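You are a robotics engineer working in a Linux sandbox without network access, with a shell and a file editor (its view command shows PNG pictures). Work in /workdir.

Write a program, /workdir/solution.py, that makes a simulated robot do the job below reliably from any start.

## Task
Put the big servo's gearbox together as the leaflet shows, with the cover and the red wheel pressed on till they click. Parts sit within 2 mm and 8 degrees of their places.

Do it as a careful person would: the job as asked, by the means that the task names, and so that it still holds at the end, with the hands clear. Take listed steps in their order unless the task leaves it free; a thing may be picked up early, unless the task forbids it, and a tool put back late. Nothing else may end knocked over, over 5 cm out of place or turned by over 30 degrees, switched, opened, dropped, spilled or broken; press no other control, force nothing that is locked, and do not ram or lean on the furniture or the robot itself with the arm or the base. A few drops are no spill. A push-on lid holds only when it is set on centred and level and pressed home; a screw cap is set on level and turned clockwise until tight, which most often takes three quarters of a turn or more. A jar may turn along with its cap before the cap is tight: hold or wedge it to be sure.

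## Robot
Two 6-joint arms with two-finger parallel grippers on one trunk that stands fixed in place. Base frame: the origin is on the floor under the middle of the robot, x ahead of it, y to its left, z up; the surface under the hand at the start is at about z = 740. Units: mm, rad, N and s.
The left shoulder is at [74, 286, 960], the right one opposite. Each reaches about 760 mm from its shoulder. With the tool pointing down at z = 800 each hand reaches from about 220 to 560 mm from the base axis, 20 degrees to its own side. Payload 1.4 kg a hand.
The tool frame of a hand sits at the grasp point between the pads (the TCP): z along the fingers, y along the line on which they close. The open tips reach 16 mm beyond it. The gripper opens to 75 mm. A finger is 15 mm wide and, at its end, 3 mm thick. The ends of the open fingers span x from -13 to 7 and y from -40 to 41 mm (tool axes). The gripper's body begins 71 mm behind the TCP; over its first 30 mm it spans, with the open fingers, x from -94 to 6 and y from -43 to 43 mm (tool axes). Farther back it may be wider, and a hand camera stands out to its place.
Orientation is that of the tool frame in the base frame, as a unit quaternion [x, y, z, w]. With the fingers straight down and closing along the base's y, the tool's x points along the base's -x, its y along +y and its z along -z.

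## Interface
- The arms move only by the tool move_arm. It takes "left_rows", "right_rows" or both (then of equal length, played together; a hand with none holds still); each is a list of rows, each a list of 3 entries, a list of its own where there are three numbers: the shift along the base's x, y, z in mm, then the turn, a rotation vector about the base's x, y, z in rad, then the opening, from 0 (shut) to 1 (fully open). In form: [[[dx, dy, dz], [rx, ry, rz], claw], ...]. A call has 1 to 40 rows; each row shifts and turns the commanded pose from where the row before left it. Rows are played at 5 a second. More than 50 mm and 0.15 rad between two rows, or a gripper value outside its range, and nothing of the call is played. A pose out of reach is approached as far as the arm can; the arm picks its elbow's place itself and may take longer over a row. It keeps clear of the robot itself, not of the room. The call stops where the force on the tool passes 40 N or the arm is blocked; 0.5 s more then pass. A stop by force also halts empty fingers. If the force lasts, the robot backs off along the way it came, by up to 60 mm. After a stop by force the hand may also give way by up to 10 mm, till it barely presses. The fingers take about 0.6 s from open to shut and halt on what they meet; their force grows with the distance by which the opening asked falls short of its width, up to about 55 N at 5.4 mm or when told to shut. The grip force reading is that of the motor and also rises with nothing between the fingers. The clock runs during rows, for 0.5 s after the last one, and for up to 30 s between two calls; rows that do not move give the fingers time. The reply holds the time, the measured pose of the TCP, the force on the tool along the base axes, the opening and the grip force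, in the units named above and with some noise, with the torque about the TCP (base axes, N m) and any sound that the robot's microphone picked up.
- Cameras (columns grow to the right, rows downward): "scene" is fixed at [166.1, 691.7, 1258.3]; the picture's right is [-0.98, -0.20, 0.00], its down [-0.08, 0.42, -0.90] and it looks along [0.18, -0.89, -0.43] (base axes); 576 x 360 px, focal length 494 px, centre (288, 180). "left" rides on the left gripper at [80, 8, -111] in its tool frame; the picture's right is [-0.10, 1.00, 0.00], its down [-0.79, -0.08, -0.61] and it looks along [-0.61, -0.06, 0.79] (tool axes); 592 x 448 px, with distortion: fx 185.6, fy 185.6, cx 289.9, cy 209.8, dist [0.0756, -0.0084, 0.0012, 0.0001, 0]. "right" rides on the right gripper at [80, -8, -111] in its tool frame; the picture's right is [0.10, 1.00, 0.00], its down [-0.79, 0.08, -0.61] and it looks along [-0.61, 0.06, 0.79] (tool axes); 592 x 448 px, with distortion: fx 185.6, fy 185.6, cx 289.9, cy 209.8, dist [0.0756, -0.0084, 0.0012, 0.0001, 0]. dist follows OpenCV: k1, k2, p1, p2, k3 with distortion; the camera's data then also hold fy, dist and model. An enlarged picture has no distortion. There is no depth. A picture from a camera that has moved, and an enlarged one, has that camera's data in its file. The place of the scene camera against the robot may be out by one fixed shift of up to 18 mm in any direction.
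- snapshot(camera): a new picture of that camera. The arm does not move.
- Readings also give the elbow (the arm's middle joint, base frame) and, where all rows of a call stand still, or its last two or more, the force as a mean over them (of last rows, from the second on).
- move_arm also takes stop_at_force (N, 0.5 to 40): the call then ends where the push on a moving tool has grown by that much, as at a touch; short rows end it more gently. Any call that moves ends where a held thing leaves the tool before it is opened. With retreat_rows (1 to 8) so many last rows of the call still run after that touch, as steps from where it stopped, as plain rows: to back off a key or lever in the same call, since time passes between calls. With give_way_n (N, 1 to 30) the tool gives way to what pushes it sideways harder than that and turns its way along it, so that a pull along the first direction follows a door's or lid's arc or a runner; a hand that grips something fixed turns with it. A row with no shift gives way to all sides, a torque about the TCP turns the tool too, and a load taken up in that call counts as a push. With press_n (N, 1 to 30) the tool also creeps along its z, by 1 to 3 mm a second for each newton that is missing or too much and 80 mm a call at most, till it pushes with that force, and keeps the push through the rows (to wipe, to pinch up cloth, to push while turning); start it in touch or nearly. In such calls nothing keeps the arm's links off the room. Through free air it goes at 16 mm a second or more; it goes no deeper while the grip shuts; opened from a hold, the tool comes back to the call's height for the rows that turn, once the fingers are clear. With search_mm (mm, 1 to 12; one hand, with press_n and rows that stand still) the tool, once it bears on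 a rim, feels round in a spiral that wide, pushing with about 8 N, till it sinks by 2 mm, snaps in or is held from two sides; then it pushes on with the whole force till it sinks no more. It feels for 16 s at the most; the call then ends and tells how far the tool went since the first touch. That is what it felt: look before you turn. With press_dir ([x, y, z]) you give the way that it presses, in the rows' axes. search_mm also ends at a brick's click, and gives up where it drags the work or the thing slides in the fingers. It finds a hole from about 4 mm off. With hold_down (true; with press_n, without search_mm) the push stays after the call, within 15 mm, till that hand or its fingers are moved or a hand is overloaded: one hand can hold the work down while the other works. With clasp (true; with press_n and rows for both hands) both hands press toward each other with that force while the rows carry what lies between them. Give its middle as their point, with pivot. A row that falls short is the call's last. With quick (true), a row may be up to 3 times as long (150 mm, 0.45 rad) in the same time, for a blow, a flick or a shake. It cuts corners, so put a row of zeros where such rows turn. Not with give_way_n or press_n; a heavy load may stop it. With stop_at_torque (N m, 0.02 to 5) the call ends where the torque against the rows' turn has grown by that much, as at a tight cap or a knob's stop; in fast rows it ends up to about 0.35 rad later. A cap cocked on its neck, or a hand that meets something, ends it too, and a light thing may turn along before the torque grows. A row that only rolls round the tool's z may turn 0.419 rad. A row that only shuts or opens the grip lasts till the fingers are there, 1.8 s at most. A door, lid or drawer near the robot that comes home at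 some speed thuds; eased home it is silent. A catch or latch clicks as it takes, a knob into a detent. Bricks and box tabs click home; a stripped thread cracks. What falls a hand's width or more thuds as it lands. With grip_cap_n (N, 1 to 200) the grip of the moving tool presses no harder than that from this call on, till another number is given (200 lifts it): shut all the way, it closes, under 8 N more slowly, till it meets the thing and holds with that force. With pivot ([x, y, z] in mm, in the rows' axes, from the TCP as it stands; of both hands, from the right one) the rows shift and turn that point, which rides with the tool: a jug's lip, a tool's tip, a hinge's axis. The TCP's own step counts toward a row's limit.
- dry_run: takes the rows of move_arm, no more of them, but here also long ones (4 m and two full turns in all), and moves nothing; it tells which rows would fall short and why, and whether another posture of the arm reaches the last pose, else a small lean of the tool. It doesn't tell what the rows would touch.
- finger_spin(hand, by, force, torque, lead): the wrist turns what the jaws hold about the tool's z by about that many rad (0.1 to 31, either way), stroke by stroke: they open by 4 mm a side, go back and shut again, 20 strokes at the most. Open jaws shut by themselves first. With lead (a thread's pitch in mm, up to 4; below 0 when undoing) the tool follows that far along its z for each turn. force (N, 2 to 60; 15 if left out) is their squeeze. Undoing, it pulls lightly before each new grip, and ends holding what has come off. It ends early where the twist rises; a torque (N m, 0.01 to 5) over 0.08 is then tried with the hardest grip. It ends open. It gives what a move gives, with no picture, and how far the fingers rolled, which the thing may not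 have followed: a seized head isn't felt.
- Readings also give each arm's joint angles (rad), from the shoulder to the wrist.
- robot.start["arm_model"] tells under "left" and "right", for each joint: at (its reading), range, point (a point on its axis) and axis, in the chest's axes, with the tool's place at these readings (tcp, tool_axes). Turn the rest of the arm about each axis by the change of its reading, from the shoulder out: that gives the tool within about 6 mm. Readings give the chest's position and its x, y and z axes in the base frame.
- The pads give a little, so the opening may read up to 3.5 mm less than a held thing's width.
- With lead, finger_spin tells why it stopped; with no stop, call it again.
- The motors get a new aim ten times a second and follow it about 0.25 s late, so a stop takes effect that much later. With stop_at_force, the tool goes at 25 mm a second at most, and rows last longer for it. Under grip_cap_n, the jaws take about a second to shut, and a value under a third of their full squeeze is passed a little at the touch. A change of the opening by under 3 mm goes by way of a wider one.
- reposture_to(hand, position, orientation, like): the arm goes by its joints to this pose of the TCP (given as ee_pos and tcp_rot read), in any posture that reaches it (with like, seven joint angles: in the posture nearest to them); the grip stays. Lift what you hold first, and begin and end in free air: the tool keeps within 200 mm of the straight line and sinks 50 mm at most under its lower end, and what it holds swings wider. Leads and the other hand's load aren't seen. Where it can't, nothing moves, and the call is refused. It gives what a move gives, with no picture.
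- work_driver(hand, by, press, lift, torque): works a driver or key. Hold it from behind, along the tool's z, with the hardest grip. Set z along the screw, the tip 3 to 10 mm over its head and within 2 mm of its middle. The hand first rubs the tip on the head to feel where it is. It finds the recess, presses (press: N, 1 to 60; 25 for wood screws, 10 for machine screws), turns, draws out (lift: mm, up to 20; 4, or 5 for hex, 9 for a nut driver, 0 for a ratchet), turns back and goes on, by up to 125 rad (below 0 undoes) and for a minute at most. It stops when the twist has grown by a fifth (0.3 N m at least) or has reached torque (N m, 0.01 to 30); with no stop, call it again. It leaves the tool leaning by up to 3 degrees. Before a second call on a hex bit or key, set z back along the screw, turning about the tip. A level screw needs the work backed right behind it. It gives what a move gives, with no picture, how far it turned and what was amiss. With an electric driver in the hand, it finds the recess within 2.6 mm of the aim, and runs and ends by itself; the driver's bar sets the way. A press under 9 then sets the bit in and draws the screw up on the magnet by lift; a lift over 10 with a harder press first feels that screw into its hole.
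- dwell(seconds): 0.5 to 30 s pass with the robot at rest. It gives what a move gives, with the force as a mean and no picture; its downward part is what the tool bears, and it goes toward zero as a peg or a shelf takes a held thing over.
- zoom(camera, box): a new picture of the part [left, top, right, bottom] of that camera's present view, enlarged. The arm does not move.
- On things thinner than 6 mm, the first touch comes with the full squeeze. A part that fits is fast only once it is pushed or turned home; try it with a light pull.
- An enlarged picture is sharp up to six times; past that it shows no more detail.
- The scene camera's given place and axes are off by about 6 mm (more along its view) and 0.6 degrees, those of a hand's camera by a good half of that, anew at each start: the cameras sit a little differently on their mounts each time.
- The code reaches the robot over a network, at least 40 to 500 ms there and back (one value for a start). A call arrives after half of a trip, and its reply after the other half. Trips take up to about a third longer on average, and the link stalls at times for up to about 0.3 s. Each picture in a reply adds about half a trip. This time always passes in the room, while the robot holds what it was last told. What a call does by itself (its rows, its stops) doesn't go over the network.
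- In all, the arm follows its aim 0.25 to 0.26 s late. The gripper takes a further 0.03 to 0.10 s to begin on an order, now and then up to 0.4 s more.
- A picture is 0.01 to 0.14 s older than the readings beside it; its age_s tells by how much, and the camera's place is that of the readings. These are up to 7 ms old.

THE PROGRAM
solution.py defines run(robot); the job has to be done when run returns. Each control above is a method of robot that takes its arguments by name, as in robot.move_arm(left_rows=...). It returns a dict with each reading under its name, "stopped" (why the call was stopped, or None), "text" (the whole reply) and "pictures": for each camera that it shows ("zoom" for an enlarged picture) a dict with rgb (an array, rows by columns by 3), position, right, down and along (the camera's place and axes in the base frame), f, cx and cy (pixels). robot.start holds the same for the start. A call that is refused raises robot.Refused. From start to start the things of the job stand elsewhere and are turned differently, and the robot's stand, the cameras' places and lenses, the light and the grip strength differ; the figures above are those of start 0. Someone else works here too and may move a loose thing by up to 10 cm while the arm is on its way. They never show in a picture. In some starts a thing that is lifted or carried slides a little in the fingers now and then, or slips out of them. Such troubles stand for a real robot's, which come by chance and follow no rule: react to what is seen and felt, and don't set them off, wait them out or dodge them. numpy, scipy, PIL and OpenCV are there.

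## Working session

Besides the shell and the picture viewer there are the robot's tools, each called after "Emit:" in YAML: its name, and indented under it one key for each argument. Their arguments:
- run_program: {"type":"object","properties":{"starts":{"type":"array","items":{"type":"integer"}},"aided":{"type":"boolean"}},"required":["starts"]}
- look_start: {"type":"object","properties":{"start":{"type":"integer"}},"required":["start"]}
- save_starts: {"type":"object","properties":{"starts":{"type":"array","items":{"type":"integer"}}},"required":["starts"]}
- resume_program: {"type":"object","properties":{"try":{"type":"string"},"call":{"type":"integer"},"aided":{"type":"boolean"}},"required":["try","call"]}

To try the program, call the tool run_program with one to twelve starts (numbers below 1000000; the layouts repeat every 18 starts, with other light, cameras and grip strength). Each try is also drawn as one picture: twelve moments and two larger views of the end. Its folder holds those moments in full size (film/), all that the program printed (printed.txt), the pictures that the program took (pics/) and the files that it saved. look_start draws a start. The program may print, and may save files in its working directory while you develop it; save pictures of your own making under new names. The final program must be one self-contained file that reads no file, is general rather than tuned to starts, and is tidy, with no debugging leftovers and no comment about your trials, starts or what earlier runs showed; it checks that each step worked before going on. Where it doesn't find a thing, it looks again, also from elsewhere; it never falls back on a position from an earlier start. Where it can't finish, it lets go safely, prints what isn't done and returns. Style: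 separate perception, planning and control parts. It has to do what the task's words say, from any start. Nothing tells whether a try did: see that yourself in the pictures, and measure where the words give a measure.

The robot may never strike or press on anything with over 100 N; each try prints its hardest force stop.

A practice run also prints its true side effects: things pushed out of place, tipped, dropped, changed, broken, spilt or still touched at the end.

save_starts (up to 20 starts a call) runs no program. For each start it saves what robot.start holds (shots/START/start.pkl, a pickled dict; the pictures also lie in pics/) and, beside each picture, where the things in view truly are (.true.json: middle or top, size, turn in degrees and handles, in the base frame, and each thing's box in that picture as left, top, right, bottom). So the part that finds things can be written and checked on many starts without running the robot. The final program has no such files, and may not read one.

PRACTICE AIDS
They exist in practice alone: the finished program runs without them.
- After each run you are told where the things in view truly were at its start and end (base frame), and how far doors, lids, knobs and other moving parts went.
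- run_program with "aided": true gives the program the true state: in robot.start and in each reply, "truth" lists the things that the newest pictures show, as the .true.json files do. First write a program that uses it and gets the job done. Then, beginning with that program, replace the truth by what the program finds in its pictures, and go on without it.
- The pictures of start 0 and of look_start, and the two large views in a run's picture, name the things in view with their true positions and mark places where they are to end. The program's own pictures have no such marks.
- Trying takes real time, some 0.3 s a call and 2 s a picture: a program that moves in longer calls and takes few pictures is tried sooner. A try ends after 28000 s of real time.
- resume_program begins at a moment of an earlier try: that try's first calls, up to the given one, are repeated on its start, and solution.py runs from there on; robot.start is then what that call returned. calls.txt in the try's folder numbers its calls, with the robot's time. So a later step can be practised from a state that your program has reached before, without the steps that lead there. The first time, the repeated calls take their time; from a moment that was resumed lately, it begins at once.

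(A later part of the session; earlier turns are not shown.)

```bash
cd /workdir; cat src/c_models.py; cat tools/build.sh; cat tools/dev.py; cat tools/moves.py; cat tools/brief.py; cat tools/ov.py
```

```text
# ======================================================================================
# Perception: the shapes of the servo, its parts and the robot
# ======================================================================================

BENCH = 740.0
DECK = 51.2
MOTOR_PINION, MIDDLE_PIN, OUTPUT_PIN = 25.15, 9.0, -10.1


class Model:
    """Solids in a frame whose origin is the middle of the underside.

    grain is the size of the finest detail that a fit has to tell apart. The teeth or holes repeat
    so many times around, and a fit tries so many turns within one such period. rests are the
    poses in which the thing may lie on a given footprint.
    """

    def __init__(self, name, solids, grain, repeats=1, trials=1, spacing=1.0, rests=(np.eye(4),)):
        self.name, self.solids, self.grain, self.spacing, self.rests = name, solids, grain, spacing, rests
        self.period = 2 * np.pi / repeats
        self.turns = wrap(np.arange(trials) * self.period / trials, self.period)
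        points = np.vstack([solid.points for solid in solids])
        self.height = points[:, 2].max()
        self.radius = np.linalg.norm(points[:, :2], axis=1).max()

    def at(self, place):
        return [(solid, place) for solid in self.solids]

    def plain(self):
        """The model as it looks from afar, where teeth and small holes blur."""
        return Model(self.name, [s.blurred if isinstance(s, Cog) else s for s in self.solids if s.material != "hole"], 0.6)


def servo_solids():
    solids = [block("plate", 56.05, 32, 0, 7.1, 1), block("case", 35, 19, 7.1, 23.7, 0.76),
              block("blue", 35, 18.96, 23.72, 44.93, 0.76), block("deck", 31.88, 15.72, 44.93, DECK, 1.57),
              lathe("brass", [(3.13, DECK), (3.13, 54.8)], MOTOR_PINION),
              lathe("pin", [(2.44, DECK), (2.44, 59.0), (1.2, 61.0)], OUTPUT_PIN),
              lathe("pin", [(1.74, DECK), (1.74, 60.1), (1.0, 61.8)], MIDDLE_PIN)]
    solids += [block("case", 3.5, 14.3, 7.1, 25.3, 1, x) for x in (-38.5, 38.5)]
    return solids + [lathe("screw", [(3.06, 7.1), (3.06, 7.4)], x, y, 12) for x in (-48.2, 48.2) for y in (-24.1, 24.1)]


def nylon_solids():
    return [Cog("nylon", 52, 12.46, 13.49, 0, 3.62), lathe("nylon", [(5.48, 3.62), (5.48, 12.06)]),
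            lathe("bore", [(2.01, 12.06), (2.01, 12.16)])]


def brass_solids():
    return [Cog("brass", 50, 13.55, 14.48, 4.29, 10.01, 0.5, 0.42, True), lathe("brass", [(4.44, 0), (4.44, 20.5)]),
            lathe("pin", [(3.5, 20.5), (3.5, 25.0), (2.37, 27.1)])]


def cover_solids():
    return [block("cover", 34.93, 18.83, 0, 22.2, 1.55, rounded=True),
            lathe("ring", [(7.9, 22.1), (7.9, 22.75)], OUTPUT_PIN, sides=32)]


def cover_rests():
    """Upright or on either long side, and either way round."""
    sides = [pose([0, 11.1 * way, 18.83], rot_matrix([way * np.pi / 2, 0, 0])) for way in (1, -1)]
    return [upright(0, turn) @ rest for rest in [np.eye(4)] + sides for turn in (0, np.pi)]


def wheel_solids():
    holes = [(0, 0, 1.5)] + [(11 * np.cos(a), 11 * np.sin(a), 1.3) for a in np.arange(12) * np.pi / 6]
    return ([lathe("red", [(15, 6.9), (15, 11)], sides=48), lathe("red", [(7.35, 0), (7.35, 6.9)])]
            + [lathe("hole", [(r, 11), (r, 11.1)], x, y, 8) for x, y, r in holes])


SERVO = Model("servo", servo_solids(), 0.6, spacing=1.5)
NYLON = Model("nylon gear", nylon_solids(), 0.16, 52, 3)
BRASS = Model("output gear", brass_solids(), 0.16, 50, 3)
COVER = Model("cover", cover_solids(), 0.6, rests=cover_rests())
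WHEEL = Model("red wheel", wheel_solids(), 0.35, 12, 6)


class Grip:
    """The fingertips close from opening on a part where it is width wide, at tips above its underside.

    turn is the yaw of the hand against the part, or None if that is free.
    """

    def __init__(self, tips, width, opening, turn=None):
        self.tips, self.width, self.opening, self.turn = tips, width, opening, turn
        self.tight = opening - width < 10

    def holds(self, width):
        return self.width - 4.5 < width < self.width + 2


class Piece:
    """A thing that can be picked up with any of its grips."""

    def __init__(self, model, grips):
        self.model, self.name, self.grips, self.round = model, model.name, grips, grips[0].turn is None


class Part(Piece):
    """A part and how it is fitted. Heights are those of its underside, in the servo's frame.

    It may first touch the servo at touch, has to be centred at gate and ends at home.
    It is fitted with the first of its grips; the others serve to move it on the bench.
    A part that snaps has a button: the x of the place on its top where it may be pressed.
    """

    def __init__(self, model, x, touch, gate, home, grips, button=None):
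        super().__init__(model, grips)
        self.x, self.touch, self.gate, self.home = x, touch, gate, home
        self.button, self.snaps = button, button is not None
        self.seat = pose([x, 0, home])


PARTS = [Part(NYLON, MIDDLE_PIN, 62.0, 62.0, DECK, [Grip(6.2, 10.9, 30)]),
         Part(BRASS, OUTPUT_PIN, 61.2, 61.2, DECK, [Grip(13.2, 8.8, 26)]),
         Part(COVER, 0.0, 62.0, 57.0, 44.9, [Grip(8.5, 38.0, 58, 0.0), Grip(10.0, 70.0, 75, np.pi / 2)], button=14.0),
         Part(WHEEL, OUTPUT_PIN, 79.5, 79.5, 71.8, [Grip(3.5, 30.0, 48)], button=0.0)]
SIDEWAYS = Piece(Model("cover on its side", [Solid("cover", apply(COVER.rests[2], COVER.solids[0].points))], 0.6),
                 [Grip(24.0, 70.0, 75, np.pi / 2)])


def assembled(parts):
    """The servo with these parts in their seats."""
    added = [Solid(solid.material, apply(part.seat, solid.points)) for part in parts for solid in part.model.solids]
    return Model("servo", SERVO.solids + added, SERVO.grain, spacing=SERVO.spacing)


PLATFORM = box("platform", (-200, 158), (-900, 900), (815, 863))
FINGERTIP, PAD_MIDDLE = 16.0, -2.0
FINGER_SECTIONS = [  # z, front x, back x, then y beyond half the opening: inner and outer front, outer and inner back
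    (FINGERTIP, 4.46, -8.33, -0.1, 2.8, 2.8, 0.0), (-11.28, 4.69, -32.23, 0.44, 7.52, 3.17, 0.87),
    (-46.29, 4.46, -59.66, 2.3, 22.28, 16.62, 2.6), (-62.0, 6.5, -90.0, 3.1, 23.9, 23.9, 5.2)]


def fingers(width):
    """Both fingers in the tool frame."""
    rims = [[(x, width / 2 + y, z) for x, y in zip((front, front, back, back), ys)] for z, front, back, *ys in FINGER_SECTIONS]
    solids = [Solid("finger", np.array(a + b) * [1, side, 1]) for side in (1, -1) for a, b in zip(rims, rims[1:])]
    return Model("fingers", solids, 0.6)
#!/bin/bash
# build.sh exp1.py [exp2.py ...] [state.pkl] -> development build;  build.sh final -> final build
cd /workdir
if [ "$1" = final ]; then cat src/[a-y]_*.py > solution.py; else
cat src/[a-y]_*.py tools/debug.py > solution.py
for f in "$@"; do case $f in *.py) cat $f >> solution.py;; *.pkl) python3 -c "import zlib,base64;print('_STATE=',base64.b64encode(zlib.compress(open('$f','rb').read())))" >> solution.py;; esac; done
fi
python3 -c "import ast;ast.parse(open('solution.py').read())" && wc -l solution.py
import glob,json,pickle,sys
for _f in sorted(glob.glob('/workdir/src/[a-y]_*.py')): exec(compile(open(_f).read(),_f,'exec'))
np.set_printoptions(precision=2,suppress=True,linewidth=220)
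def loadpic(f):
    d=json.load(open(f[:-4]+'.json')); d['rgb']=cv2.imread(f)[:,:,::-1]; return Picture(d)
def draw(pic,items,s=2,crop=None):
    im=cv2.resize((255*(pic.rgb/255)**0.8).astype(np.uint8)[:,:,::-1],None,fx=s,fy=s,interpolation=cv2.INTER_CUBIC); U=[]
    for k,(S,T,O) in enumerate(items):
        E=Edges(pic,S,T,O); uv=E.seen(T)[0]; U.append(uv)
        for u in uv: cv2.circle(im,tuple(((u+.5)*s-.5).round().astype(int)),1,[(0,255,0),(255,0,255),(0,255,255)][k%3],-1)
    if crop:
        c=(np.vstack(U).mean(0)*s).astype(int); im=np.pad(im,((crop,crop),(crop,crop),(0,0)))[c[1]:c[1]+2*crop,c[0]:c[0]+2*crop]
    return im
def tile(ims,cols,out='/workdir/view/a.png'):
    h=max(i.shape[0] for i in ims); w=max(i.shape[1] for i in ims)
    ims=[np.pad(i,((0,h-i.shape[0]),(0,w-i.shape[1]),(0,0))) for i in ims]; ims+=[ims[0]*0]*(-len(ims)%cols)
    cv2.imwrite(out,np.vstack([np.hstack(ims[i:i+cols]) for i in range(0,len(ims),cols)]))
def dpoints(E,S,S2,eye):
    dP=np.zeros((len(E),3))
    for o in np.unique(E.owner):
        m=E.owner==o; A,B=S[o],S2[o]
        if isinstance(A,Cog):
            a=A.outline(eye,1)[0]; b=B.outline(eye,1)[0]; k=np.linalg.norm(E.points[m][:,None]-a,axis=2).argmin(1); dP[m]=(b-a)[k]; continue
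        if np.allclose(A.points,B.points): continue
        a=A.points[A.ends[:,0]]; b=A.points[A.ends[:,1]]; P=E.points[m][:,None]
        t=np.clip(((P-a)*(b-a)).sum(2)/((b-a)**2).sum(1),0,1); e=np.linalg.norm(a+t[...,None]*(b-a)-P,axis=2).argmin(1); t=t[np.arange(len(e)),e][:,None]
        D=B.points-A.points; dP[m]=D[A.ends[e,0]]*(1-t)+D[A.ends[e,1]]*t
    return dP
def bundle(make,G,free,views,its=8,reach=lambda i:3,sg=1.0,spread=(30,30,30,.1,.1,.1)):
    """views: dicts with pic, T, group (shared pose), arg, others, anchor"""
    G0=dict(G); groups=sorted({v['group'] for v in views}); n=len(free)
    for it in range(its):
        H=np.zeros((n+6*len(groups),)*2); b=np.zeros(len(H)); H[:n,:n]=np.eye(n)/sg**2; b[:n]=np.array([G0[k]-G[k] for k in free])/sg**2*0.1; st=[]; cache={}
        for gi,g in enumerate(groups):
            v=[v for v in views if v['group']==g][0]; W=np.diag(1/np.square(v.get('spread',spread))); sl=slice(n+6*gi,n+6*gi+6); H[sl,sl]+=W; b[sl]+=W@offset(v['T'],v.setdefault('anchor',v['T']))
        for v in views:
            a=v.get('arg'); 
            if a not in cache: cache[a]=(make(G,a),[make({**G,k:G[k]+0.01},a) for k in free])
            S,Sd=cache[a]; T=v['T']; E=Edges(v['pic'],S,T,v.get('others',()),v.get('spacing',1.0)); L=reach(it); tg,nn,s=E.search(T,L)
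            r=((tg-E.seen(T)[0])*nn).sum(1); Jp=E.jacobian(T,nn); J=np.zeros((len(E),len(H))); gi=groups.index(v['group']); J[:,n+6*gi:n+6*gi+6]=Jp
            for j in range(n): J[:,j]=(Jp[:,:3]*dpoints(E,S,Sd[j],inverse(T)[:3,3])).sum(1)/0.01
            sc=max(L/3,0.7); w=(s>2)/(1+(r/sc)**2)**2/sc**2*0.25; H+=J.T@(J*w[:,None]); b+=J.T@(w*r); st.append((np.median(np.abs(r[s>2])),np.mean((s>2)&(np.abs(r)<1.2))))
        d=np.linalg.solve(H,b)
        for k,x in zip(free,d): G[k]=float(G[k]+x)
        for v in views: gi=groups.index(v['group']); v['T']=nudged(v['T'],d[n+6*gi:n+6*gi+6])
    print({k:round(x,2) for k,x in G.items()}); print(np.array(st).T); return G
class Run:
    def __init__(s,d):
        s.d=glob.glob(f'/workdir/runs/{d}*')[0]; s.L=pickle.load(open(s.d+'/log.pkl','rb'))
        f=sorted([x for x in glob.glob(s.d+'/pics/*.png') if not x.split('/')[-1].startswith('000_')],key=lambda x:int(x.split('/')[-1].split('_')[0]))
        calls=[e['call'] for e in s.L if e['kind'] in('zoom','snapshot')]
        s.files=dict(zip(calls,f[-len(calls):])); s.M=[e for e in s.L if e['kind']=='match']
    def pic(s,call): return loadpic(s.files[call])
    def replay(s,e): return s.pic(e['call']),[(solid_of(m,p),T) for m,p,T in e['others']]
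    def overlay(s,call,sc=1.5,crop=None):
        items=[]
        for e in s.M:
            if e['call']==call and e['model']!='fingers': items.append((model_of(e['model']).solids,e['place'],s.replay(e)[1]))
        im=draw(s.pic(call),items,sc,crop if items else None); cv2.putText(im,str(call),(4,16),0,0.6,(0,255,255),1); return im
_SC={}
def solid_of(m,p):
    k=(m,p.tobytes())
    if k not in _SC: _SC[k]=Solid(m,p)
    return _SC[k]
def model_of(name):
    return [m for m in globals().values() if isinstance(m,Model) and m.name==name][0]
def load_state(f):
    class U(pickle.Unpickler):
        def persistent_load(self,p): return PARTS[p[1]] if p[0]=='part' else None if p[0] in('robot','none','refused') else globals()[p[1]]
        def find_class(self,m,n): return globals()[n] if n in globals() and m.startswith(('<','__main')) else super().find_class(m,n)
    return U(open(f,'rb')).load()[1]
def run_view(R,call,C=None):
    if C is None:
        if not hasattr(R,'job'): R.job=load_state(sorted(glob.glob(R.d+'/state_*.pkl'))[0])
        C=R.job.calibration
    side=[e for e in R.L if e['kind'] in('zoom','snapshot') and e['call']==call][0]['kw']['camera']
    rp=[e for e in R.L if e['kind'] in('move_arm','dwell','start') and e['call']<call][-1]['reply']
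    q=C.chains[side].blend(tool_reading(rp,side),np.array(rp[side+'_joint angles'])[JOINTS])
    return View(R.pic(call),side,q,rp[side+'_grip_width'],C)
def top_image(tv):
    v=tv.view; pix=v.picture.project(apply(inverse(v.camera),np.dstack([tv.CELLS,np.full(tv.CORE.shape,750)]))).astype(np.float32)
    return (cv2.remap(v.picture.rgb,pix,None,1)*tv.seen[...,None]).astype(np.uint8)[:,:,::-1].copy()
exec(open('/workdir/tools/dev.py').read())
R=Run(sys.argv[1]); a,b=int(sys.argv[2]),int(sys.argv[3]); side='left'
for e in R.L:
    if e['kind'] in('move_arm','dwell'):
        side=([k[:-5] for k in e['kw'] if k.endswith('_rows')] or [side])[0]
        if a<=e['call']<=b:
            rp=e['reply']; rows=e['kw'].get(side+'_rows')
            extra=[l for l in rp['text'].splitlines() if not l.startswith(('left_','right_','time','chest','left joints','right joints'))]
            print(e['call'],e['kind'][:4],side[0],rp[side+'_ee_pos'],np.array2string(np.array(rp[side+'_joint angles'])[JOINTS],precision=3),'F',rp[side+'_wrist_force'],rp[side+'_grip_width'], '' if rows is None else f"{np.sum([x[0] for x in rows],0).round(1)} {len(rows)}",*extra)
import sys,re,glob
for d in sorted(glob.glob(f'runs/{sys.argv[1]}*')):
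    print('==',d); seq=[]
    def out():
        if seq: print('   ',' '.join(seq)); seq.clear()
    for l in open((glob.glob(d+'/trace.txt')+[d+'/printed.txt'])[0]):
        l=l.rstrip(); m=re.match(r'#(\d+) (nylon|outpu|cover|red w) (\S*) +rel \[([^\]]*)\]',l)
        if m:
            v=[float(x) for x in m[4].split()]; a=m[3][:1]+(str(m[3].count('creep')) if 'creep' in m[3] else ''); seq.append(f"{a}({v[0]:.1f},{v[1]:.1f},{v[2]:.0f})" if len(sys.argv)>2 else f"{a}{v[2]:.0f}")
        elif 'heard' in l: seq.append(l.split()[-1].upper())
        elif re.match(r'#\d+  at',l): seq.append('at' if len(sys.argv)<=2 else 'at'+re.search(r'tool (\[.*\])',l)[1])
        elif re.match(r'#\d+ \S+.*held',l): seq.append('held'+re.sub(r' +',' ',l.split('held')[1]))
        else: out(); print(re.sub(r' +',' ',l)[:170])
    out()
exec(open('/workdir/tools/dev.py').read())
R=Run(sys.argv[1]); cols=int(sys.argv[2]); sc=float(sys.argv[3])
calls=[int(c) for c in sys.argv[4:]] or list(R.files)
tile([R.overlay(c,sc) for c in calls],cols)
```

```bash
cd /workdir; cat src/g_search.py src/e_eyes.py
```

```text
# ======================================================================================
# Perception: searching the bench
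# ======================================================================================

def ramp(values, low, high):
    return np.clip((values - low) / (high - low), 0, 1)


class TopView:
    """A view redrawn from straight above, with how much each cell looks like each material."""

    STEP = 2.0
    CELLS = np.stack(np.meshgrid(np.arange(130, 660, STEP), np.arange(-420, 421, STEP), indexing="ij"), -1)
    CORE = (np.abs(CELLS - [360, -30]) < [170, 230]).all(-1)
    LEVEL = BENCH + 10
    FOOTPRINTS = {"servo": (56, 32), "cover": (36, 20), "red wheel": (15,), "output gear": (14,), "nylon gear": (13,)}

    def __init__(self, view, others=()):
        self.view, self.others = view, others
        picture, into_camera = view.picture, inverse(view.camera)
        clear = np.full(picture.rgb.shape[:2], 255, np.uint8)
        for model, place in [(view.fingers, view.tool), *others]:
            for solid in model.solids:
                corners = picture.project(apply(into_camera @ place, solid.points)).clip(-5000, 5000)
                cv2.fillConvexPoly(clear, cv2.convexHull(corners.astype(np.int32)), 0)
        cells, eye = np.dstack([self.CELLS, np.full(self.CORE.shape, self.LEVEL)]), view.camera[:3, 3]
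        points = apply(into_camera, cells)
        pixels = picture.project(points).astype(np.float32)
        self.seen = cv2.remap(cv2.erode(clear, np.ones((5, 5))), pixels, None, cv2.INTER_NEAREST) > 0
        self.seen &= (unit(points)[..., 2] > 0.45) & (PLATFORM.hit(eye - [6, 0, 0], cells[:, 0] - eye)[:, None] > 1)
        rgb = cv2.remap(picture.rgb, pixels, None, cv2.INTER_LINEAR) + 4
        sample = rgb[self.seen & self.CORE] if (self.seen & self.CORE).sum() > 500 else rgb[self.seen]
        rgb = np.where(self.seen[..., None], rgb / np.median(sample, 0), 1) if len(sample) else np.ones_like(rgb)
        red, green, blue = np.moveaxis(rgb, -1, 0)
        light, colour = rgb.mean(-1), np.ptp(rgb, axis=-1) / rgb.max(-1)
        grey = ramp(colour, 0.35, 0.2)
        bare = self.seen * grey * ramp(light, 0.72, 0.82) * ramp(light, 1.35, 1.25) + 1e-4
        local = cv2.GaussianBlur(bare * light, (0, 0), 9) / cv2.GaussianBlur(bare, (0, 0), 9)
        self.blue = ramp(red / blue, 0.6, 0.4)
        self.looks = {"servo": np.maximum(ramp(light, 0.78, 0.62) * grey, 0.5 * self.blue),
                      "cover": ramp(light, 0.68, 0.5) * grey,
                      "red wheel": ramp(green / red, 0.48, 0.32) * ramp(red, 0.3, 0.45),
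                      "output gear": ramp(blue / green, 0.75, 0.55) * ramp(green / red, 0.55, 0.68),
                      "nylon gear": cv2.dilate(ramp(light / local, 1.06, 1.14) * grey * self.seen, np.ones((2, 2)))}
        self.paper = self.seen & (cv2.blur(red / blue, (2, 2)) > 1.05) & (light > 1.08) & (colour < 0.25)
        self.cluttered = np.where(self.seen, 1 - ramp(light, 0.58, 0.74) * ramp(light / local, 1.14, 1.06) * grey, 0.4)

    def _mean(self, values, size, yaw, inner=None, outer=0.0):
        """The mean of values over a footprint that is grown by outer, less the one that is grown by inner."""
        span = np.arange(-int((np.hypot.reduce(size) + outer) / self.STEP) - 1, 0) * self.STEP
        x, y = np.meshgrid(*[np.r_[span, 0, -span[::-1]]] * 2, indexing="ij")
        x, y = x * np.cos(yaw) + y * np.sin(yaw), y * np.cos(yaw) - x * np.sin(yaw)
        beyond = np.hypot(x, y) - size[0] if len(size) == 1 else np.maximum(np.abs(x) - size[0], np.abs(y) - size[1])
        kernel = (beyond <= outer) & (True if inner is None else beyond > inner)
        return cv2.filter2D(values.astype(np.float32), -1, (kernel / kernel.sum()).astype(np.float32))

    def leaflets(self):
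        """The cells that are under or behind a large sheet of paper."""
        paper = cv2.morphologyEx(self.paper.astype(np.uint8), cv2.MORPH_OPEN, np.ones((3, 3)))
        sheets = np.zeros_like(paper)
        for contour in cv2.findContours(paper, cv2.RETR_EXTERNAL, cv2.CHAIN_APPROX_SIMPLE)[0]:
            if cv2.minEnclosingCircle(contour)[1] * self.STEP > 25:
                cv2.fillConvexPoly(sheets, cv2.convexHull(contour), 1)
        return np.maximum.accumulate(cv2.morphologyEx(sheets, cv2.MORPH_CLOSE, np.ones((1, 75))), 0) > 0

    def candidates(self, model, allowed=True, count=4):
        """Upright poses where a patch of the model's size and colour lies on the bare bench, the likeliest first."""
        size, looks = self.FOOTPRINTS[model.name], self.looks[model.name]
        yaws = [0.0] if len(size) == 1 else np.arange(0, np.pi, np.pi / 24)
        scores = np.array([self._mean(looks, size, yaw) - self._mean(self.cluttered, size, yaw, 6, 14) for yaw in yaws])
        score = scores.max(0) * allowed
        if model is SERVO:
            score *= ramp(self._mean(self.blue, (55,), 0), 0.01, 0.04)
        found = []
        while len(found) < count and score.max() > 0.15:
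            cell = np.unravel_index(score.argmax(), score.shape)
            found.append((upright([*self.CELLS[cell], BENCH], yaws[scores[:, cell[0], cell[1]].argmax()]), score[cell]))
            score[np.linalg.norm(self.CELLS - self.CELLS[cell], axis=-1) < 1.5 * size[-1] + 10] = 0
        return found


NEEDED_MERIT = {"servo": 1.1, "cover": 1.35, "red wheel": 0.9, "output gear": 0.9, "nylon gear": 1.45}


def on_bench(view, place):
    """The upright pose on the bench that lies in the same line of sight as place."""
    eye = view.camera[:3, 3]
    ray = place[:3, 3] - eye
    return upright(eye + ray * (BENCH - eye[2]) / ray[2], yaw_of(place))


def footing(model, place):
    """The upright pose right under the middle of a model, however that lies."""
    return upright([*apply(place, [0, 0, model.height / 2])[:2], corners_of(model, place)[:, 2].min()], yaw_of(place))


def sideways(place):
    """The pose of SIDEWAYS, which is open toward its y, for a cover that has fallen to this pose."""
    return upright(footing(COVER, place)[:3, 3], np.arctan2(place[1, 2], place[0, 2]) + np.pi / 2)


class Bench:
    """Knows where the leaflets stand, whose printed parts are not to be reached for, and where a part was sought in vain."""

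    LEAN = 0.45

    def __init__(self):
        self.covered = np.zeros(TopView.CORE.shape, bool)
        self.distance = np.full(TopView.CORE.shape, np.inf)
        self.misses = []

    def note(self, views, others):
        for view in views:
            self.covered |= TopView(view, others).leaflets()
        outside, inside = (cv2.distanceTransform(mask.astype(np.uint8), cv2.DIST_L2, 5) for mask in (~self.covered, self.covered))
        self.distance = (outside - inside) * TopView.STEP

    def allowed(self, part):
        """The cells where the part may lie."""
        misses = sum(np.linalg.norm(TopView.CELLS - place[:2, 3], axis=-1) < 25 for one, place in self.misses if one is part)
        return (self.distance > 8) & (misses < 2)

    def room(self, points):
        """How far the points stay in front of the leaflets, which lean back."""
        cells = np.clip(((points[:, :2] - TopView.CELLS[0, 0]) / TopView.STEP).astype(int), 0, np.array(self.distance.shape) - 1)
        return (self.distance[cells[:, 0], cells[:, 1]] + self.LEAN * (points[:, 2] - BENCH)).min()


def search(views, model, others=(), allowed=True):
    """The likeliest pose of a model on the allowed cells of the bench in any of the views, or None."""
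    plain, best, found = model.plain(), NEEDED_MERIT[model.name], None
    for view in views:
        for guess, score in TopView(view, others).candidates(model, allowed):
            for rest in model.rests:
                likelihood = score - 0.15 * fallen(rest)
                if likelihood + 1 > best:
                    fit = view.fit(plain, [guess @ rest], others, (15, 15, 15, 0.04, 0.04, 0.1), 16)
                    merit = likelihood + fit.share * min(fit.count / 80, 1)
                    if merit > best:
                        foot = on_bench(view, view.camera @ fit.place @ inverse(rest)) if fit.share > 0.7 else guess
                        best, found = merit, foot @ rest
    return found


def bare_spots(views, others, room):
    """The cells of the bench that have so much bare room around them."""
    tops = [TopView(view, others) for view in views]
    bare = np.any([top.seen & (top.cluttered < 0.5) for top in tops], 0)
    bare &= ~np.any([top.seen & (top.cluttered > 0.5) for top in tops], 0)
    bare = cv2.medianBlur(bare.astype(np.uint8), 3)
    return TopView.CELLS[cv2.distanceTransform(bare, cv2.DIST_L2, 5) * TopView.STEP > room]


def servo_sighting(view, guess):
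    """The servo's fit near the guess, or None. The motor's brass pinion tells which end is which."""
    fits = [view.fit(SERVO, [guess @ upright(0, turn)], (), (15, 15, 15, 0.06, 0.06, 0.1), 20) for turn in (0, np.pi)]
    fit = max(fits, key=lambda one: one.share)
    pixels = view.picture.project(apply(fit.place, [[MOTOR_PINION, 0, DECK + 3], [-MOTOR_PINION, 0, DECK + 3]]))
    here, opposite = view.picture.sample(CHANNEL_NAMES.index("brass"), pixels[None], 2.0)[0]
    if opposite - here > 20:
        fit = view.fit(SERVO, [view.camera @ fit.place @ upright(0, np.pi)], (), (15, 15, 15, 0.06, 0.06, 0.1), 4)
    return fit if fit.share > 0.7 and abs(opposite - here) > 20 else None


def measure(view, model, guess, others, slack):
    """The pose of a part that lies near the guess, either way round, or None if it is not there."""
    if slack > 6:
        rough = view.fit(model.plain(), [guess], others, (6, 6, 6, 0.02, 0.02, 0.15), slack)
        if rough.share < 0.25:
            return None
        guess, slack = view.camera @ rough.place, 2.5
    spread = (4, 4, 4, 0.02, 0.02, 0.1)
    fit = view.fit(model, view.along_sight(guess, (0, -4, 4)), others, spread, slack, 0.8)
    if model is COVER and fit.share < 0.9:
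        turned = view.fit(model, [view.camera @ fit.place @ upright(0, np.pi)], others, spread, 2.5)
        fit = turned if turned.share > fit.share + 0.05 else fit
    return view.camera @ fit.place if fit.share > 0.6 else None


def measure_fallen(view, guess, others):
    """The pose of the cover that lies on its side near the guess, or None unless its ring is seen."""
    guesses = [footing(COVER, guess) @ rest for rest in COVER.rests if fallen(rest)]
    guesses = [one for one in guesses if one[:3, 2] @ unit(view.camera[:3, 3] - one[:3, 3]) > 0.2]
    fits = [view.fit(COVER, [one], others, (6, 6, 6, 0.02, 0.02, 0.15), 20) for one in guesses]
    fit = max(fits, key=lambda one: one.share, default=Fit(guess))
    return view.camera @ fit.place if fit.share > 0.88 else None


# ======================================================================================
# Perception: looking at things with the hand cameras
# ======================================================================================

class View:
    """One enlarged picture, with the arm's state at that moment."""

    def __init__(self, picture, side, joints, width, calibration):
        self.picture, self.side, self.joints, self.calibration = picture, side, joints, calibration
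        self.fingers = fingers(width)

    @property
    def camera(self):
        return self.calibration.camera(self.side, self.joints)

    @property
    def tool(self):
        return self.calibration.tool(self.side, self.joints)

    def fit(self, model, guesses, others, spread, slack, enough=0.85):
        """Matches a model near any of the guessed poses. others are (model, pose) pairs that may hide it."""
        into_camera = inverse(self.camera)
        hiding = self.fingers.at(into_camera @ self.tool)
        for other, place in others:
            hiding += other.at(into_camera @ place)
        return match(self.picture, model, [into_camera @ guess for guess in guesses], hiding, spread, slack, enough)

    def along_sight(self, place, depths):
        """The pose moved toward or away from the camera by each of depths."""
        ray = unit(place[:3, 3] - self.camera[:3, 3])
        return [pose(ray * depth) @ place for depth in depths]


class Eyes:
    def __init__(self, robot, calibration):
        self.robot, self.calibration = robot, calibration
        self.lenses = {side: Picture(robot.start["pictures"][side]) for side in SIDES}

    def _view(self, arm, data):
        return View(Picture(data), arm.side, arm.joints, arm.width, self.calibration)

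    def wide(self, arm):
        return self._view(arm, self.robot.snapshot(camera=arm.side)["pictures"][arm.side])

    def _zoom(self, arm, centre, half):
        part = np.r_[centre - half, centre + half].tolist()
        return self._view(arm, self.robot.zoom(camera=arm.side, box=part)["pictures"]["zoom"])

    def ahead(self, arm):
        """An enlarged picture of the part of the view that the fingers leave free."""
        size = self.lenses[arm.side].size
        return self._zoom(arm, size * [0.5, 0.27], size * 0.27)

    def close(self, arm, points, border=8.0):
        """An enlarged picture that holds the given points with a border of that many mm."""
        lens = self.lenses[arm.side]
        points = apply(inverse(arm.camera), np.atleast_2d(points))
        pixels = lens.project(points)
        extent = np.ptp(pixels, axis=0) + 2 * border * lens.focal / max(points[:, 2].mean(), 50)
        half = lens.size / 2 * np.clip((extent / lens.size).max(), 1 / 6, 0.8)
        return self._zoom(arm, np.clip((pixels.min(0) + pixels.max(0)) / 2 + 0.5, half, lens.size - half), half)

    def learn_mount(self, arm):
        """Finds the camera's true place on the hand from the look of the open fingers."""
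        corners = [[x, side * (arm.width / 2 + y), z] for side in (1, -1) for x, y, z in ((0, 3, FINGERTIP), (5, 10, -25))]
        view = self.close(arm, apply(arm.tool, corners))
        fit = match(view.picture, view.fingers, [inverse(self.calibration.mount(arm.side))], (), Calibration.SPREAD[6:], 12)
        if fit.share > 0.6:
            self.calibration.add(arm.side, view.joints, fit, False)
        return fit.share > 0.6

    def learn_servo(self, view, slack):
        """Improves the calibration with this view, if it shows the servo well."""
        fit = view.fit(SERVO, [self.calibration.servo], (), (10, 10, 10, 0.06, 0.06, 0.1), slack)
        good = fit.share > 0.7 and fit.count > 100
        if good:
            self.calibration.add(view.side, view.joints, fit, True)
        return good


def corners_of(model, place):
    return apply(place, np.vstack([solid.points for solid in model.solids]))


class Trouble(Exception):
    """A step has not worked."""


class Lost(Trouble):
    """A thing is not where it was expected."""


class NotFound(Trouble):
    """A thing is not seen from anywhere."""


class Watch:
    """Follows a part in a hand, and the servo below it, through the camera of that hand."""

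    FIRM = (0.08, 0.08, 0.08, 0.002, 0.002, 0.05)
    LOOSE = (3, 3, 3, 0.05, 0.05, 0.1)
    BODY = np.array([[x, y, z] for x in (-35, 35) for y in (-19, 19) for z in (24, 50)])

    def __init__(self, eyes, arm, model, in_hand, assembly):
        self.eyes, self.arm, self.model, self.assembly = eyes, arm, model, assembly
        self.in_hand = self.reference = in_hand
        self.servo = eyes.calibration.servo

    @property
    def place(self):
        return self.arm.tool @ self.in_hand

    @property
    def relative(self):
        """The part's pose in the servo's frame."""
        return inverse(self.servo) @ self.place

    def _follow_part(self, view, others, afresh):
        """Keeps the part's place in the fingers, unless a free fit is clear or explains much more of its outline."""
        if not self.arm.loaded:
            raise Lost(f"the {self.model.name} has slipped out of the fingers")
        expected, into_tool = view.tool @ self.reference, inverse(view.tool) @ view.camera
        fit = view.fit(self.model, [expected], others, self.FIRM, 0.3, 0.72)
        if afresh or fit.share < 0.7:
            loose = view.fit(self.model, view.along_sight(expected, (0, 3, -3)), others, self.LOOSE, 8, 0.8)
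            if loose.share > max(0.55, fit.share - 0.05, min(fit.share + 0.15, 0.8)):
                fit, self.reference = loose, into_tool @ loose.place
            elif fit.share < 0.47:
                raise Lost(f"the {self.model.name} is not seen in the hand")
        self.in_hand = into_tool @ fit.place

    def look_at_part(self):
        self._follow_part(self.eyes.close(self.arm, corners_of(self.model, self.place), 12), (), True)
        self.reference = self.in_hand

    def note_touch(self, height):
        """Corrects the part's distance from the camera, now that it is known to rest no higher than this."""
        sight = unit(self.place[:3, 3] - self.arm.camera[:3, 3])
        surplus = self.relative[2, 3] - height
        if 0.5 < surplus < 4:
            self.in_hand = self.reference = inverse(self.arm.tool) @ pose(sight * surplus / -sight[2]) @ self.place

    def look(self, afresh=False):
        """Measures the part and the servo in one picture."""
        view = self.eyes.close(self.arm, np.vstack([corners_of(self.model, self.place), apply(self.servo, self.BODY)]), 4)
        self._follow_part(view, [(self.assembly, self.servo)], afresh)
        hiding = [(self.model, self.place)]
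        level = upright(self.servo[:3, 3], yaw_of(self.servo))
        fit = view.fit(self.assembly, [level], hiding, (2, 2, 2, 0.005, 0.005, 0.02), 6, 0.7)
        if fit.share < 0.5:
            raise Lost("the servo is not seen under the hand")
        self.servo = view.camera @ fit.place
        return self.relative
```

```bash
cd /workdir; cat tools/debug.py; cat src/d_kinematics.py; tools/build.sh
```

```text
# ---- development only ----
import pickle, time as _time
np.set_printoptions(precision=2, suppress=True, linewidth=200)
_LOG = []
_print = print
_TR = open('trace.txt', 'w')
def print(*a):
    _print(*a, file=_TR, flush=True)
    if not str(a[0]).lstrip().startswith('#') or 'pop' in str(a) or 'stopped' in str(a) or 'thud' in str(a) or globals().get('LOUD'): _print(*a)
_match = match
_N = [0]
VERBOSE = 0
def match(picture, model, guesses, others, spread, slack, enough=0.85):
    t = _time.process_time()
    fit = _match(picture, model, guesses, others, spread, slack, enough)
    _LOG.append(dict(kind='match', call=getattr(picture, 'call', 0), model=model.name, guesses=guesses, others=[(s.material, s.points, p) for s, p in others], spread=spread, slack=slack,
                     place=fit.place, share=fit.share, count=fit.count, weight=fit.weight))
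    if VERBOSE: print(f"   fit#{getattr(picture, 'call', 0)} {model.name} share {fit.share:.2f} n {fit.count} moved", offset(guesses[0], fit.place) * [1, 1, 1, 57.3, 57.3, 57.3], f"{_time.process_time() - t:.1f}s")
    return fit
_pinit = Picture.__init__
def _pinit2(self, data):
    _pinit(self, data); self.call = _N[0]
Picture.__init__ = _pinit2
class Spy:
    def __init__(self, robot, first=0):
        self.robot = robot; self.start = robot.start; self.Refused = robot.Refused; _N[0] = first; self.truth = {}
        _LOG.append(dict(kind='start', call=first, reply={k: v for k, v in robot.start.items() if k != 'pictures'}))
        for t in robot.start.get('truth', []): self.truth[t['name']] = t
    def __getattr__(self, name):
        def call(**kw):
            r = getattr(self.robot, name)(**kw); _N[0] += 1
            for t in r.get('truth', []) or []: self.truth[t['name']] = t
            _LOG.append(dict(kind=name, call=_N[0], kw=kw, reply={k: v for k, v in r.items() if k != 'pictures'}))
            if 'out of reach' in r['text']: print(f"   #{_N[0]} stopped short:", [l for l in r['text'].splitlines() if 'out of reach' in l][0][-90:])
            if r.get('stopped'): print(f"   #{_N[0]} stopped:", r['stopped'])
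            for line in r['text'].splitlines():
                if any(w in line.lower() for w in ('sound', 'heard', 'click', 'thud')): print(f"   #{_N[0]} text:", line)
            return r
        return call
def flush():
    pickle.dump(_LOG, open('log.pkl', 'wb'))
def dg(a, b):
    return offset(a, b) * [1, 1, 1, 57.3, 57.3, 57.3]
import io as _io, base64 as _b64, zlib as _zlib
class _P(pickle.Pickler):
    def persistent_id(self, o):
        if isinstance(o, Spy): return ('robot', '')
        if isinstance(o, (type, Model)) or type(o).__name__ in ('Part', 'Piece', 'function'):
            for k, v in globals().items():
                if v is o and k[0] != '_' and getattr(o, '__module__', __name__) == __name__: return ('global', k)
        if isinstance(o, Part): return ('part', PARTS.index(o))
        if isinstance(o, type) and o.__name__ == 'Refused': return ('refused', '')
        if isinstance(o, np.ndarray) and o.size > 200000: return ('none', '')
def checkpoint(obj):
    with open(f'state_{_N[0]}.pkl', 'wb') as f: _P(f).dump((_N[0], obj))
def restore(robot):
    class U(pickle.Unpickler):
        def persistent_load(self, p): return PARTS[p[1]] if p[0] == 'part' else robot if p[0] == 'robot' else robot.Refused if p[0] == 'refused' else None if p[0] == 'none' else globals()[p[1]]
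    n, obj = U(_io.BytesIO(_zlib.decompress(_b64.b64decode(_STATE)))).load(); _N[0] = n
    return obj

def _trace(cls, name, after):
    inner = getattr(cls, name)
    def outer(self, *a, **k):
        r = inner(self, *a, **k); after(self, r, *a, **k); return r
    setattr(cls, name, outer)
_ACT = []
for _m in ('go', 'creep', 'ease', 'wiggle', 'push', 'grip'):
    _trace(Arm, _m, lambda s, r, *a, _m=_m, **k: _ACT.append(_m + (f"{a[1]:.0f}={s.force[2]:.0f}" if _m == 'push' else '')))
def _looked(w, r=None, *a, **k):
    x = ([p.x for p in PARTS if p.model is w.model] + [0])[0]; rel = w.relative; sh = [f"{e['share']:.2f}" for e in _LOG[-4:] if e['kind'] == 'match' and e['call'] == _N[0]]
    print(f"#{_N[0]} {w.model.name[:5]} {','.join(_ACT):12s}", *(['rel', rel[:3, 3] - [x, 0, 0], 'tilt', np.degrees(rel[2, :2]).round(1), f'yaw {np.degrees(yaw_of(rel)):.1f}'] if r is not None else []), f'F {w.arm.force[2]:.0f} held', dg(pose(rotation=DOWN), w.in_hand)[:3], np.degrees(w.in_hand[:2, 2]).round(1), f'w {w.arm.width}', *sh); _ACT.clear()
_trace(Watch, 'look', _looked); _trace(Watch, 'look_at_part', _looked)

def _shares(): return ' '.join(f"{e['share']:.2f}" for e in _LOG[-8:] if e['kind'] == 'match' and e['call'] == _N[0])
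def _planned(p, m, part, place, *a):
    if m.arm: print(f"#{_N[0]} PLAN {part.name} at {place[:2,3].round()} yaw {np.degrees(yaw_of(place)):.0f} tilt {np.degrees(tilt_of(place)):.0f}: {m.arm.side} grip {m.grip.width} cost {m.cost:.1f} pitch {m.pitch} yaw {np.degrees(m.yaw):.0f}->{np.degrees(m.final_yaw):.0f}", '' if m.spot is None else f'RELAY {m.spot[:2,3]} {np.degrees(yaw_of(m.spot)):.0f}'); _ACT.clear()
_trace(Planner, 'plan', _planned); _trace(Planner, 'plan_tipping', lambda p, m, place, *a: _planned(p, m, SIDEWAYS, place))
def _at(j, r, arm, part, slack):
    print(f"#{_N[0]}  at {r[:3,3].round(1)} in tool {(inverse(arm.tool)@r)[:3,3].round(1)} {_shares()}"); _ACT.clear()
_trace(Job, 'look_at', _at)
_trace(Job, 'calibrate', lambda j, r, arm: print(f"#{_N[0]} calibrated {arm.side}", (j.calibration.errors[arm.side] * ([1e3] * 6 + [1] * 3 + [1e3] * 3)).round(), j.calibration.servo[:3, 3].round(), f"{np.degrees(yaw_of(j.calibration.servo)):.0f} n {len(j.calibration.sightings)}"))
def _seated(j, r, arm, part):
    m = [e for e in _LOG[-6:] if e['kind'] == 'match']; print(f"#{_N[0]} SEATED {part.name} {r is not None} t {arm.reply['time']:.0f}", dg(m[-2]['place'] @ part.seat, m[-1]['place']).round(1), _shares())
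_trace(Job, 'protrusion', _seated)
_attempt = Job.attempt
def _attempt2(self, part):
    checkpoint(self); return _attempt(self, part)
Job.attempt = _attempt2
_run = run
def run(robot):
    robot = Spy(robot)
    try:
        if '_STATE' not in globals(): return _run(robot)
        job = restore(robot)
        for part in PARTS[len(job.fitted):]:
            if not any(job.attempt(part) for _ in range(job.ATTEMPTS)): break
            job.fitted.append(part); job.assembly = assembled(job.fitted)
        job.finish()
    finally: flush()


# ======================================================================================
# Perception: where the hands and their cameras truly are
# ======================================================================================

SIDES = ("left", "right")
JOINTS = [0, 1, 3, 4, 5, 6]


class Chain:
    """The six joints of one arm."""

    def __init__(self, start, side):
        model = start["arm_model"][side]
        chest = pose(start["chest position"], Rotation.from_matrix(np.array(start["chest axes"], float).T).as_matrix())
        self.home = np.array(model["at"])[JOINTS]
        self.range = np.array(model["range"])[JOINTS]
        self.points = apply(chest, np.array(model["point"])[JOINTS])
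        self.axes = unit(np.array(model["axis"])[JOINTS] @ chest[:3, :3].T)
        self.tool = chest @ pose(model["tcp"], Rotation.from_matrix(np.array(model["tool_axes"]).T).as_matrix())

    def links(self, joints):
        """The tool's pose, and a point on each joint's axis with that axis."""
        frame, points, axes = np.eye(4), [], []
        for point, axis, turn in zip(self.points, self.axes, joints - self.home):
            points.append(apply(frame, point))
            axes.append(frame[:3, :3] @ axis)
            rotation = rot_matrix(axis * turn)
            frame = frame @ pose(point - rotation @ point, rotation)
        return frame @ self.tool, np.array(points), np.array(axes)

    def forward(self, joints):
        return self.links(joints)[0]

    def jacobian(self, joints, point=None):
        """The tool's pose, and the shift of a point on it with its turn, in base axes, per rad of each joint."""
        tool, points, axes = self.links(joints)
        point = tool[:3, 3] if point is None else point
        return tool, np.vstack([np.cross(axes, point - points).T, axes.T])

    def solve(self, target, joints):
        """The joint angles for a tool pose, found from the given ones, or None if it is out of reach."""
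        joints = np.array(joints, float)
        scale = np.array([1, 1, 1, 200, 200, 200])
        for _ in range(30):
            tool, jacobian = self.jacobian(joints)
            miss = np.r_[target[:3, 3] - tool[:3, 3], rot_vector(target[:3, :3] @ tool[:3, :3].T)] * scale
            if np.abs(miss).max() < 0.01:
                return joints
            jacobian *= scale[:, None]
            step = np.linalg.solve(jacobian.T @ jacobian + np.eye(6), jacobian.T @ miss)
            joints += step * min(1, 0.4 / np.abs(step).max())
        return None

    def blend(self, reading, joints):
        """The joint angles that agree best with a reading of the tool's pose and the coarser one of the joints."""
        tool, jacobian = self.jacobian(joints)
        trust = 1 / np.array([0.1] * 3 + [0.001] * 3)
        miss = np.r_[reading[:3, 3] - tool[:3, 3], rot_vector(reading[:3, :3] @ tool[:3, :3].T)] * trust
        jacobian *= trust[:, None]
        return joints + np.linalg.solve(jacobian.T @ jacobian + np.eye(6) / 0.001 ** 2, jacobian.T @ miss)

    def margin(self, joints):
        """How far the joints are from their nearest stop."""
        return min((joints - self.range[:, 0]).min(), (self.range[:, 1] - joints).min())


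def tool_reading(reply, side):
    return pose(reply[side + "_ee_pos"], Rotation.from_quat(reply[side + "_tcp_rot"]).as_matrix())


class Calibration:
    """Estimates each joint's zero error, each camera's mount and the servo's place from all sightings."""

    SPREAD = np.r_[[0.05] * 6, [3.0] * 3, [0.007] * 3]
    ARM_NOISE = np.diag(np.square([0.7, 0.7, 0.7, 0.004, 0.004, 0.004]))
    FINGER_NOISE = np.diag(np.square([0.2, 0.2, 0.2, 0.003, 0.003, 0.003]))

    def __init__(self, start):
        self.chains = {side: Chain(start, side) for side in SIDES}
        self.given_mounts = {side: inverse(tool_reading(start, side)) @ Picture(start["pictures"][side]).camera for side in SIDES}
        self.errors = {side: np.zeros(12) for side in SIDES}
        self.servo = None
        self.sightings = []

    def zeros(self, side):
        return self.errors[side][:6]

    def mount(self, side):
        return nudged(self.given_mounts[side], self.errors[side][6:])

    def tool(self, side, joints):
        return self.chains[side].forward(joints + self.zeros(side))

    def camera(self, side, joints):
        return self.tool(side, joints) @ self.mount(side)

    def add(self, side, joints, fit, of_servo):
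        """Takes in a sighting of the servo or of the hand's own fingers."""
        noise = np.linalg.inv(fit.weight + np.diag([1e-2] * 3 + [1e2] * 3)) + (self.ARM_NOISE if of_servo else self.FINGER_NOISE)
        self.sightings.append((side, joints, fit.place, np.linalg.inv(noise), of_servo))
        if of_servo and self.servo is None:
            seen = self.camera(side, joints) @ fit.place
            self.servo = upright([seen[0, 3], seen[1, 3], BENCH], yaw_of(seen))
        for _ in range(3):
            self._improve()

    def _improve(self):
        values = np.r_[self.errors["left"], self.errors["right"], 0, 0, 0 if self.servo is None else self.servo[2, 3] - BENCH, 0]
        normal = np.diag(1 / np.square(np.r_[self.SPREAD, self.SPREAD, 100, 100, 1.0, 1]))
        pull = -normal @ values
        for side, joints, place, weight, of_servo in self.sightings:
            first = 12 * SIDES.index(side)
            jacobian = np.zeros((6, 28))
            turn = place[:3, :3].T
            jacobian[:3, first + 6:first + 12] = turn @ np.c_[np.eye(3), np.cross(np.eye(3), place[:3, 3]).T]
            jacobian[3:, first + 9:first + 12] = turn
            if of_servo:
                seen = self.camera(side, joints) @ place
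                arm = self.chains[side].jacobian(joints + self.zeros(side), seen[:3, 3])[1]
                jacobian[:, first:first + 6] = np.vstack([seen[:3, :3].T @ arm[:3], seen[:3, :3].T @ arm[3:]])
                jacobian[[0, 1, 2, 5], [24, 25, 26, 27]] = -1
                miss = offset(seen, self.servo)
            else:
                miss = offset(self.mount(side) @ place, np.eye(4))
            weight = weight / (1 + miss @ weight @ miss / 40)
            normal += jacobian.T @ weight @ jacobian
            pull += jacobian.T @ weight @ miss
        step = np.linalg.solve(normal, pull)
        self.errors = {"left": self.errors["left"] + step[:12], "right": self.errors["right"] + step[12:24]}
        if self.servo is not None:
            self.servo = nudged(self.servo, np.r_[step[24:27], 0, 0, step[27]])
2003 solution.py
```

Emit:
run_program:
  starts: [3002]
  aided: true

```text
start 3002: the program ran to its end; ended at 387 s after 263 calls; force stops 0; side effects: none; picture: runs/055_start3002/film.png
truly, at the start (base frame, mm): nylon gear middle [417.0, -235.0, 746.0], turned 67.0 degrees; output gear middle [392.0, -162.0, 753.0], turned 38.0 degrees; gear cover middle [253.0, -147.0, 751.0], turned -76.0 degrees; servo wheel middle [283.0, -59.0, 745.0], turned 134.0 degrees; new propeller middle [345.0, -350.0, 746.0], turned 0.0 degrees; spinner nut middle [280.0, -415.0, 755.0], turned -90.0 degrees; cracked propeller middle [215.0, -490.0, 746.0], turned -90.0 degrees; leaflet middle [632.0, -47.0, 873.0], turned -99.0 degrees; leaflet middle [634.0, -520.0, 873.0], turned -90.0 degrees
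truly, at the end (base frame, mm): nylon gear middle [385.0, -21.0, 798.0], turned 116.0 degrees; output gear middle [385.0, -40.0, 806.0], turned 51.0 degrees; gear cover middle [385.0, -30.0, 797.0], turned -90.0 degrees; servo wheel middle [385.0, -40.0, 818.0], turned 90.0 degrees; spinner nut middle [280.0, -415.0, 755.0], turned -90.0 degrees; cracked propeller middle [215.0, -490.0, 746.0], turned -90.0 degrees; new propeller middle [345.0, -350.0, 746.0], turned 0.0 degrees; scrap tray middle [335.0, -695.0, 752.0], turned -90.0 degrees; leaflet middle [634.0, -520.0, 873.0], turned -90.0 degrees
The gearbox is together.
```

```bash
cd /workdir; python3 tools/brief.py 055; ls runs/055_start3002
```

```text
== runs/055_start3002
#31 calibrated right [ 2. 6. -10. -55. -36. -35. 2. 2. 3. 3. 1. 4.] [398. -20. 739.] 91 n 7
#53 calibrated left [-36. 5. 12. -7. 13. -8. 1. 2. -2. 3. -3. -3.] [397. -20. 738.] 91 n 12
#53 PLAN nylon gear at [ 433. -224.] yaw 1 tilt 0: right grip 10.9 cost 0.2 pitch 0.0 yaw 11->61
    at at at at held [ 2.72 0.02 -22.24] [ 0. -0.4] w 8.1 0.84 0.83 g96 g80 g69 c269 e57 e51
#97 SEATED nylon gear True t 145 [-0.5 0.2 0.3 -0.1 -0. 0.1] 0.96 1.00
#97 PLAN output gear at [ 408. -152.] yaw -0 tilt 0: right grip 8.8 cost 0.0 pitch 0.0 yaw 23->39
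    at at at held [ 2.71 0.16 -30.19] [ 0.2 -0.6] w 7.4 0.88 0.89 g96 g78 g68 e57 e51
#134 SEATED output gear True t 194 [ 0.2 -0.1 -0.6 0.5 0.3 0. ] 0.97 0.96
#134 PLAN cover at [ 268. -140.] yaw 106 tilt 0: left grip 38.0 cost 1.1 pitch -0.12 yaw 286->271
    at at at at at held [ -1.19 -0.3 -24.65] [-7.3 0.6] w 37.4 0.76 0.95 g94 g79 g68 c268 c168 e53 e53 w48 SNAP e45
#192 SEATED cover True t 272 [ 0.1 -0.1 0.1 0.1 -0.2 0.3] 0.96 1.00
#192 PLAN red wheel at [296. -52.] yaw 6 tilt 0: right grip 30.0 cost 0.1 pitch 0.0 yaw 87->39
    at at at held [ 3.91 0.03 -19.92] [0.1 0. ] w 28.6 0.75 0.76 g114 g97 g85 c285 c385 e77 e77 w77 e77 w77 e77 w77 g94 g88 c288 e75 SNAP
#261 SEATED red wheel True t 382 [ 0. 0. -0.3 0.3 -0.5 -0. ] 0.98 0.95
The gearbox is together.
calls.txt
film
film.png
log.pkl
pics
printed.txt
solution.py
state_134.pkl
state_192.pkl
state_53.pkl
state_97.pkl
trace.txt
```

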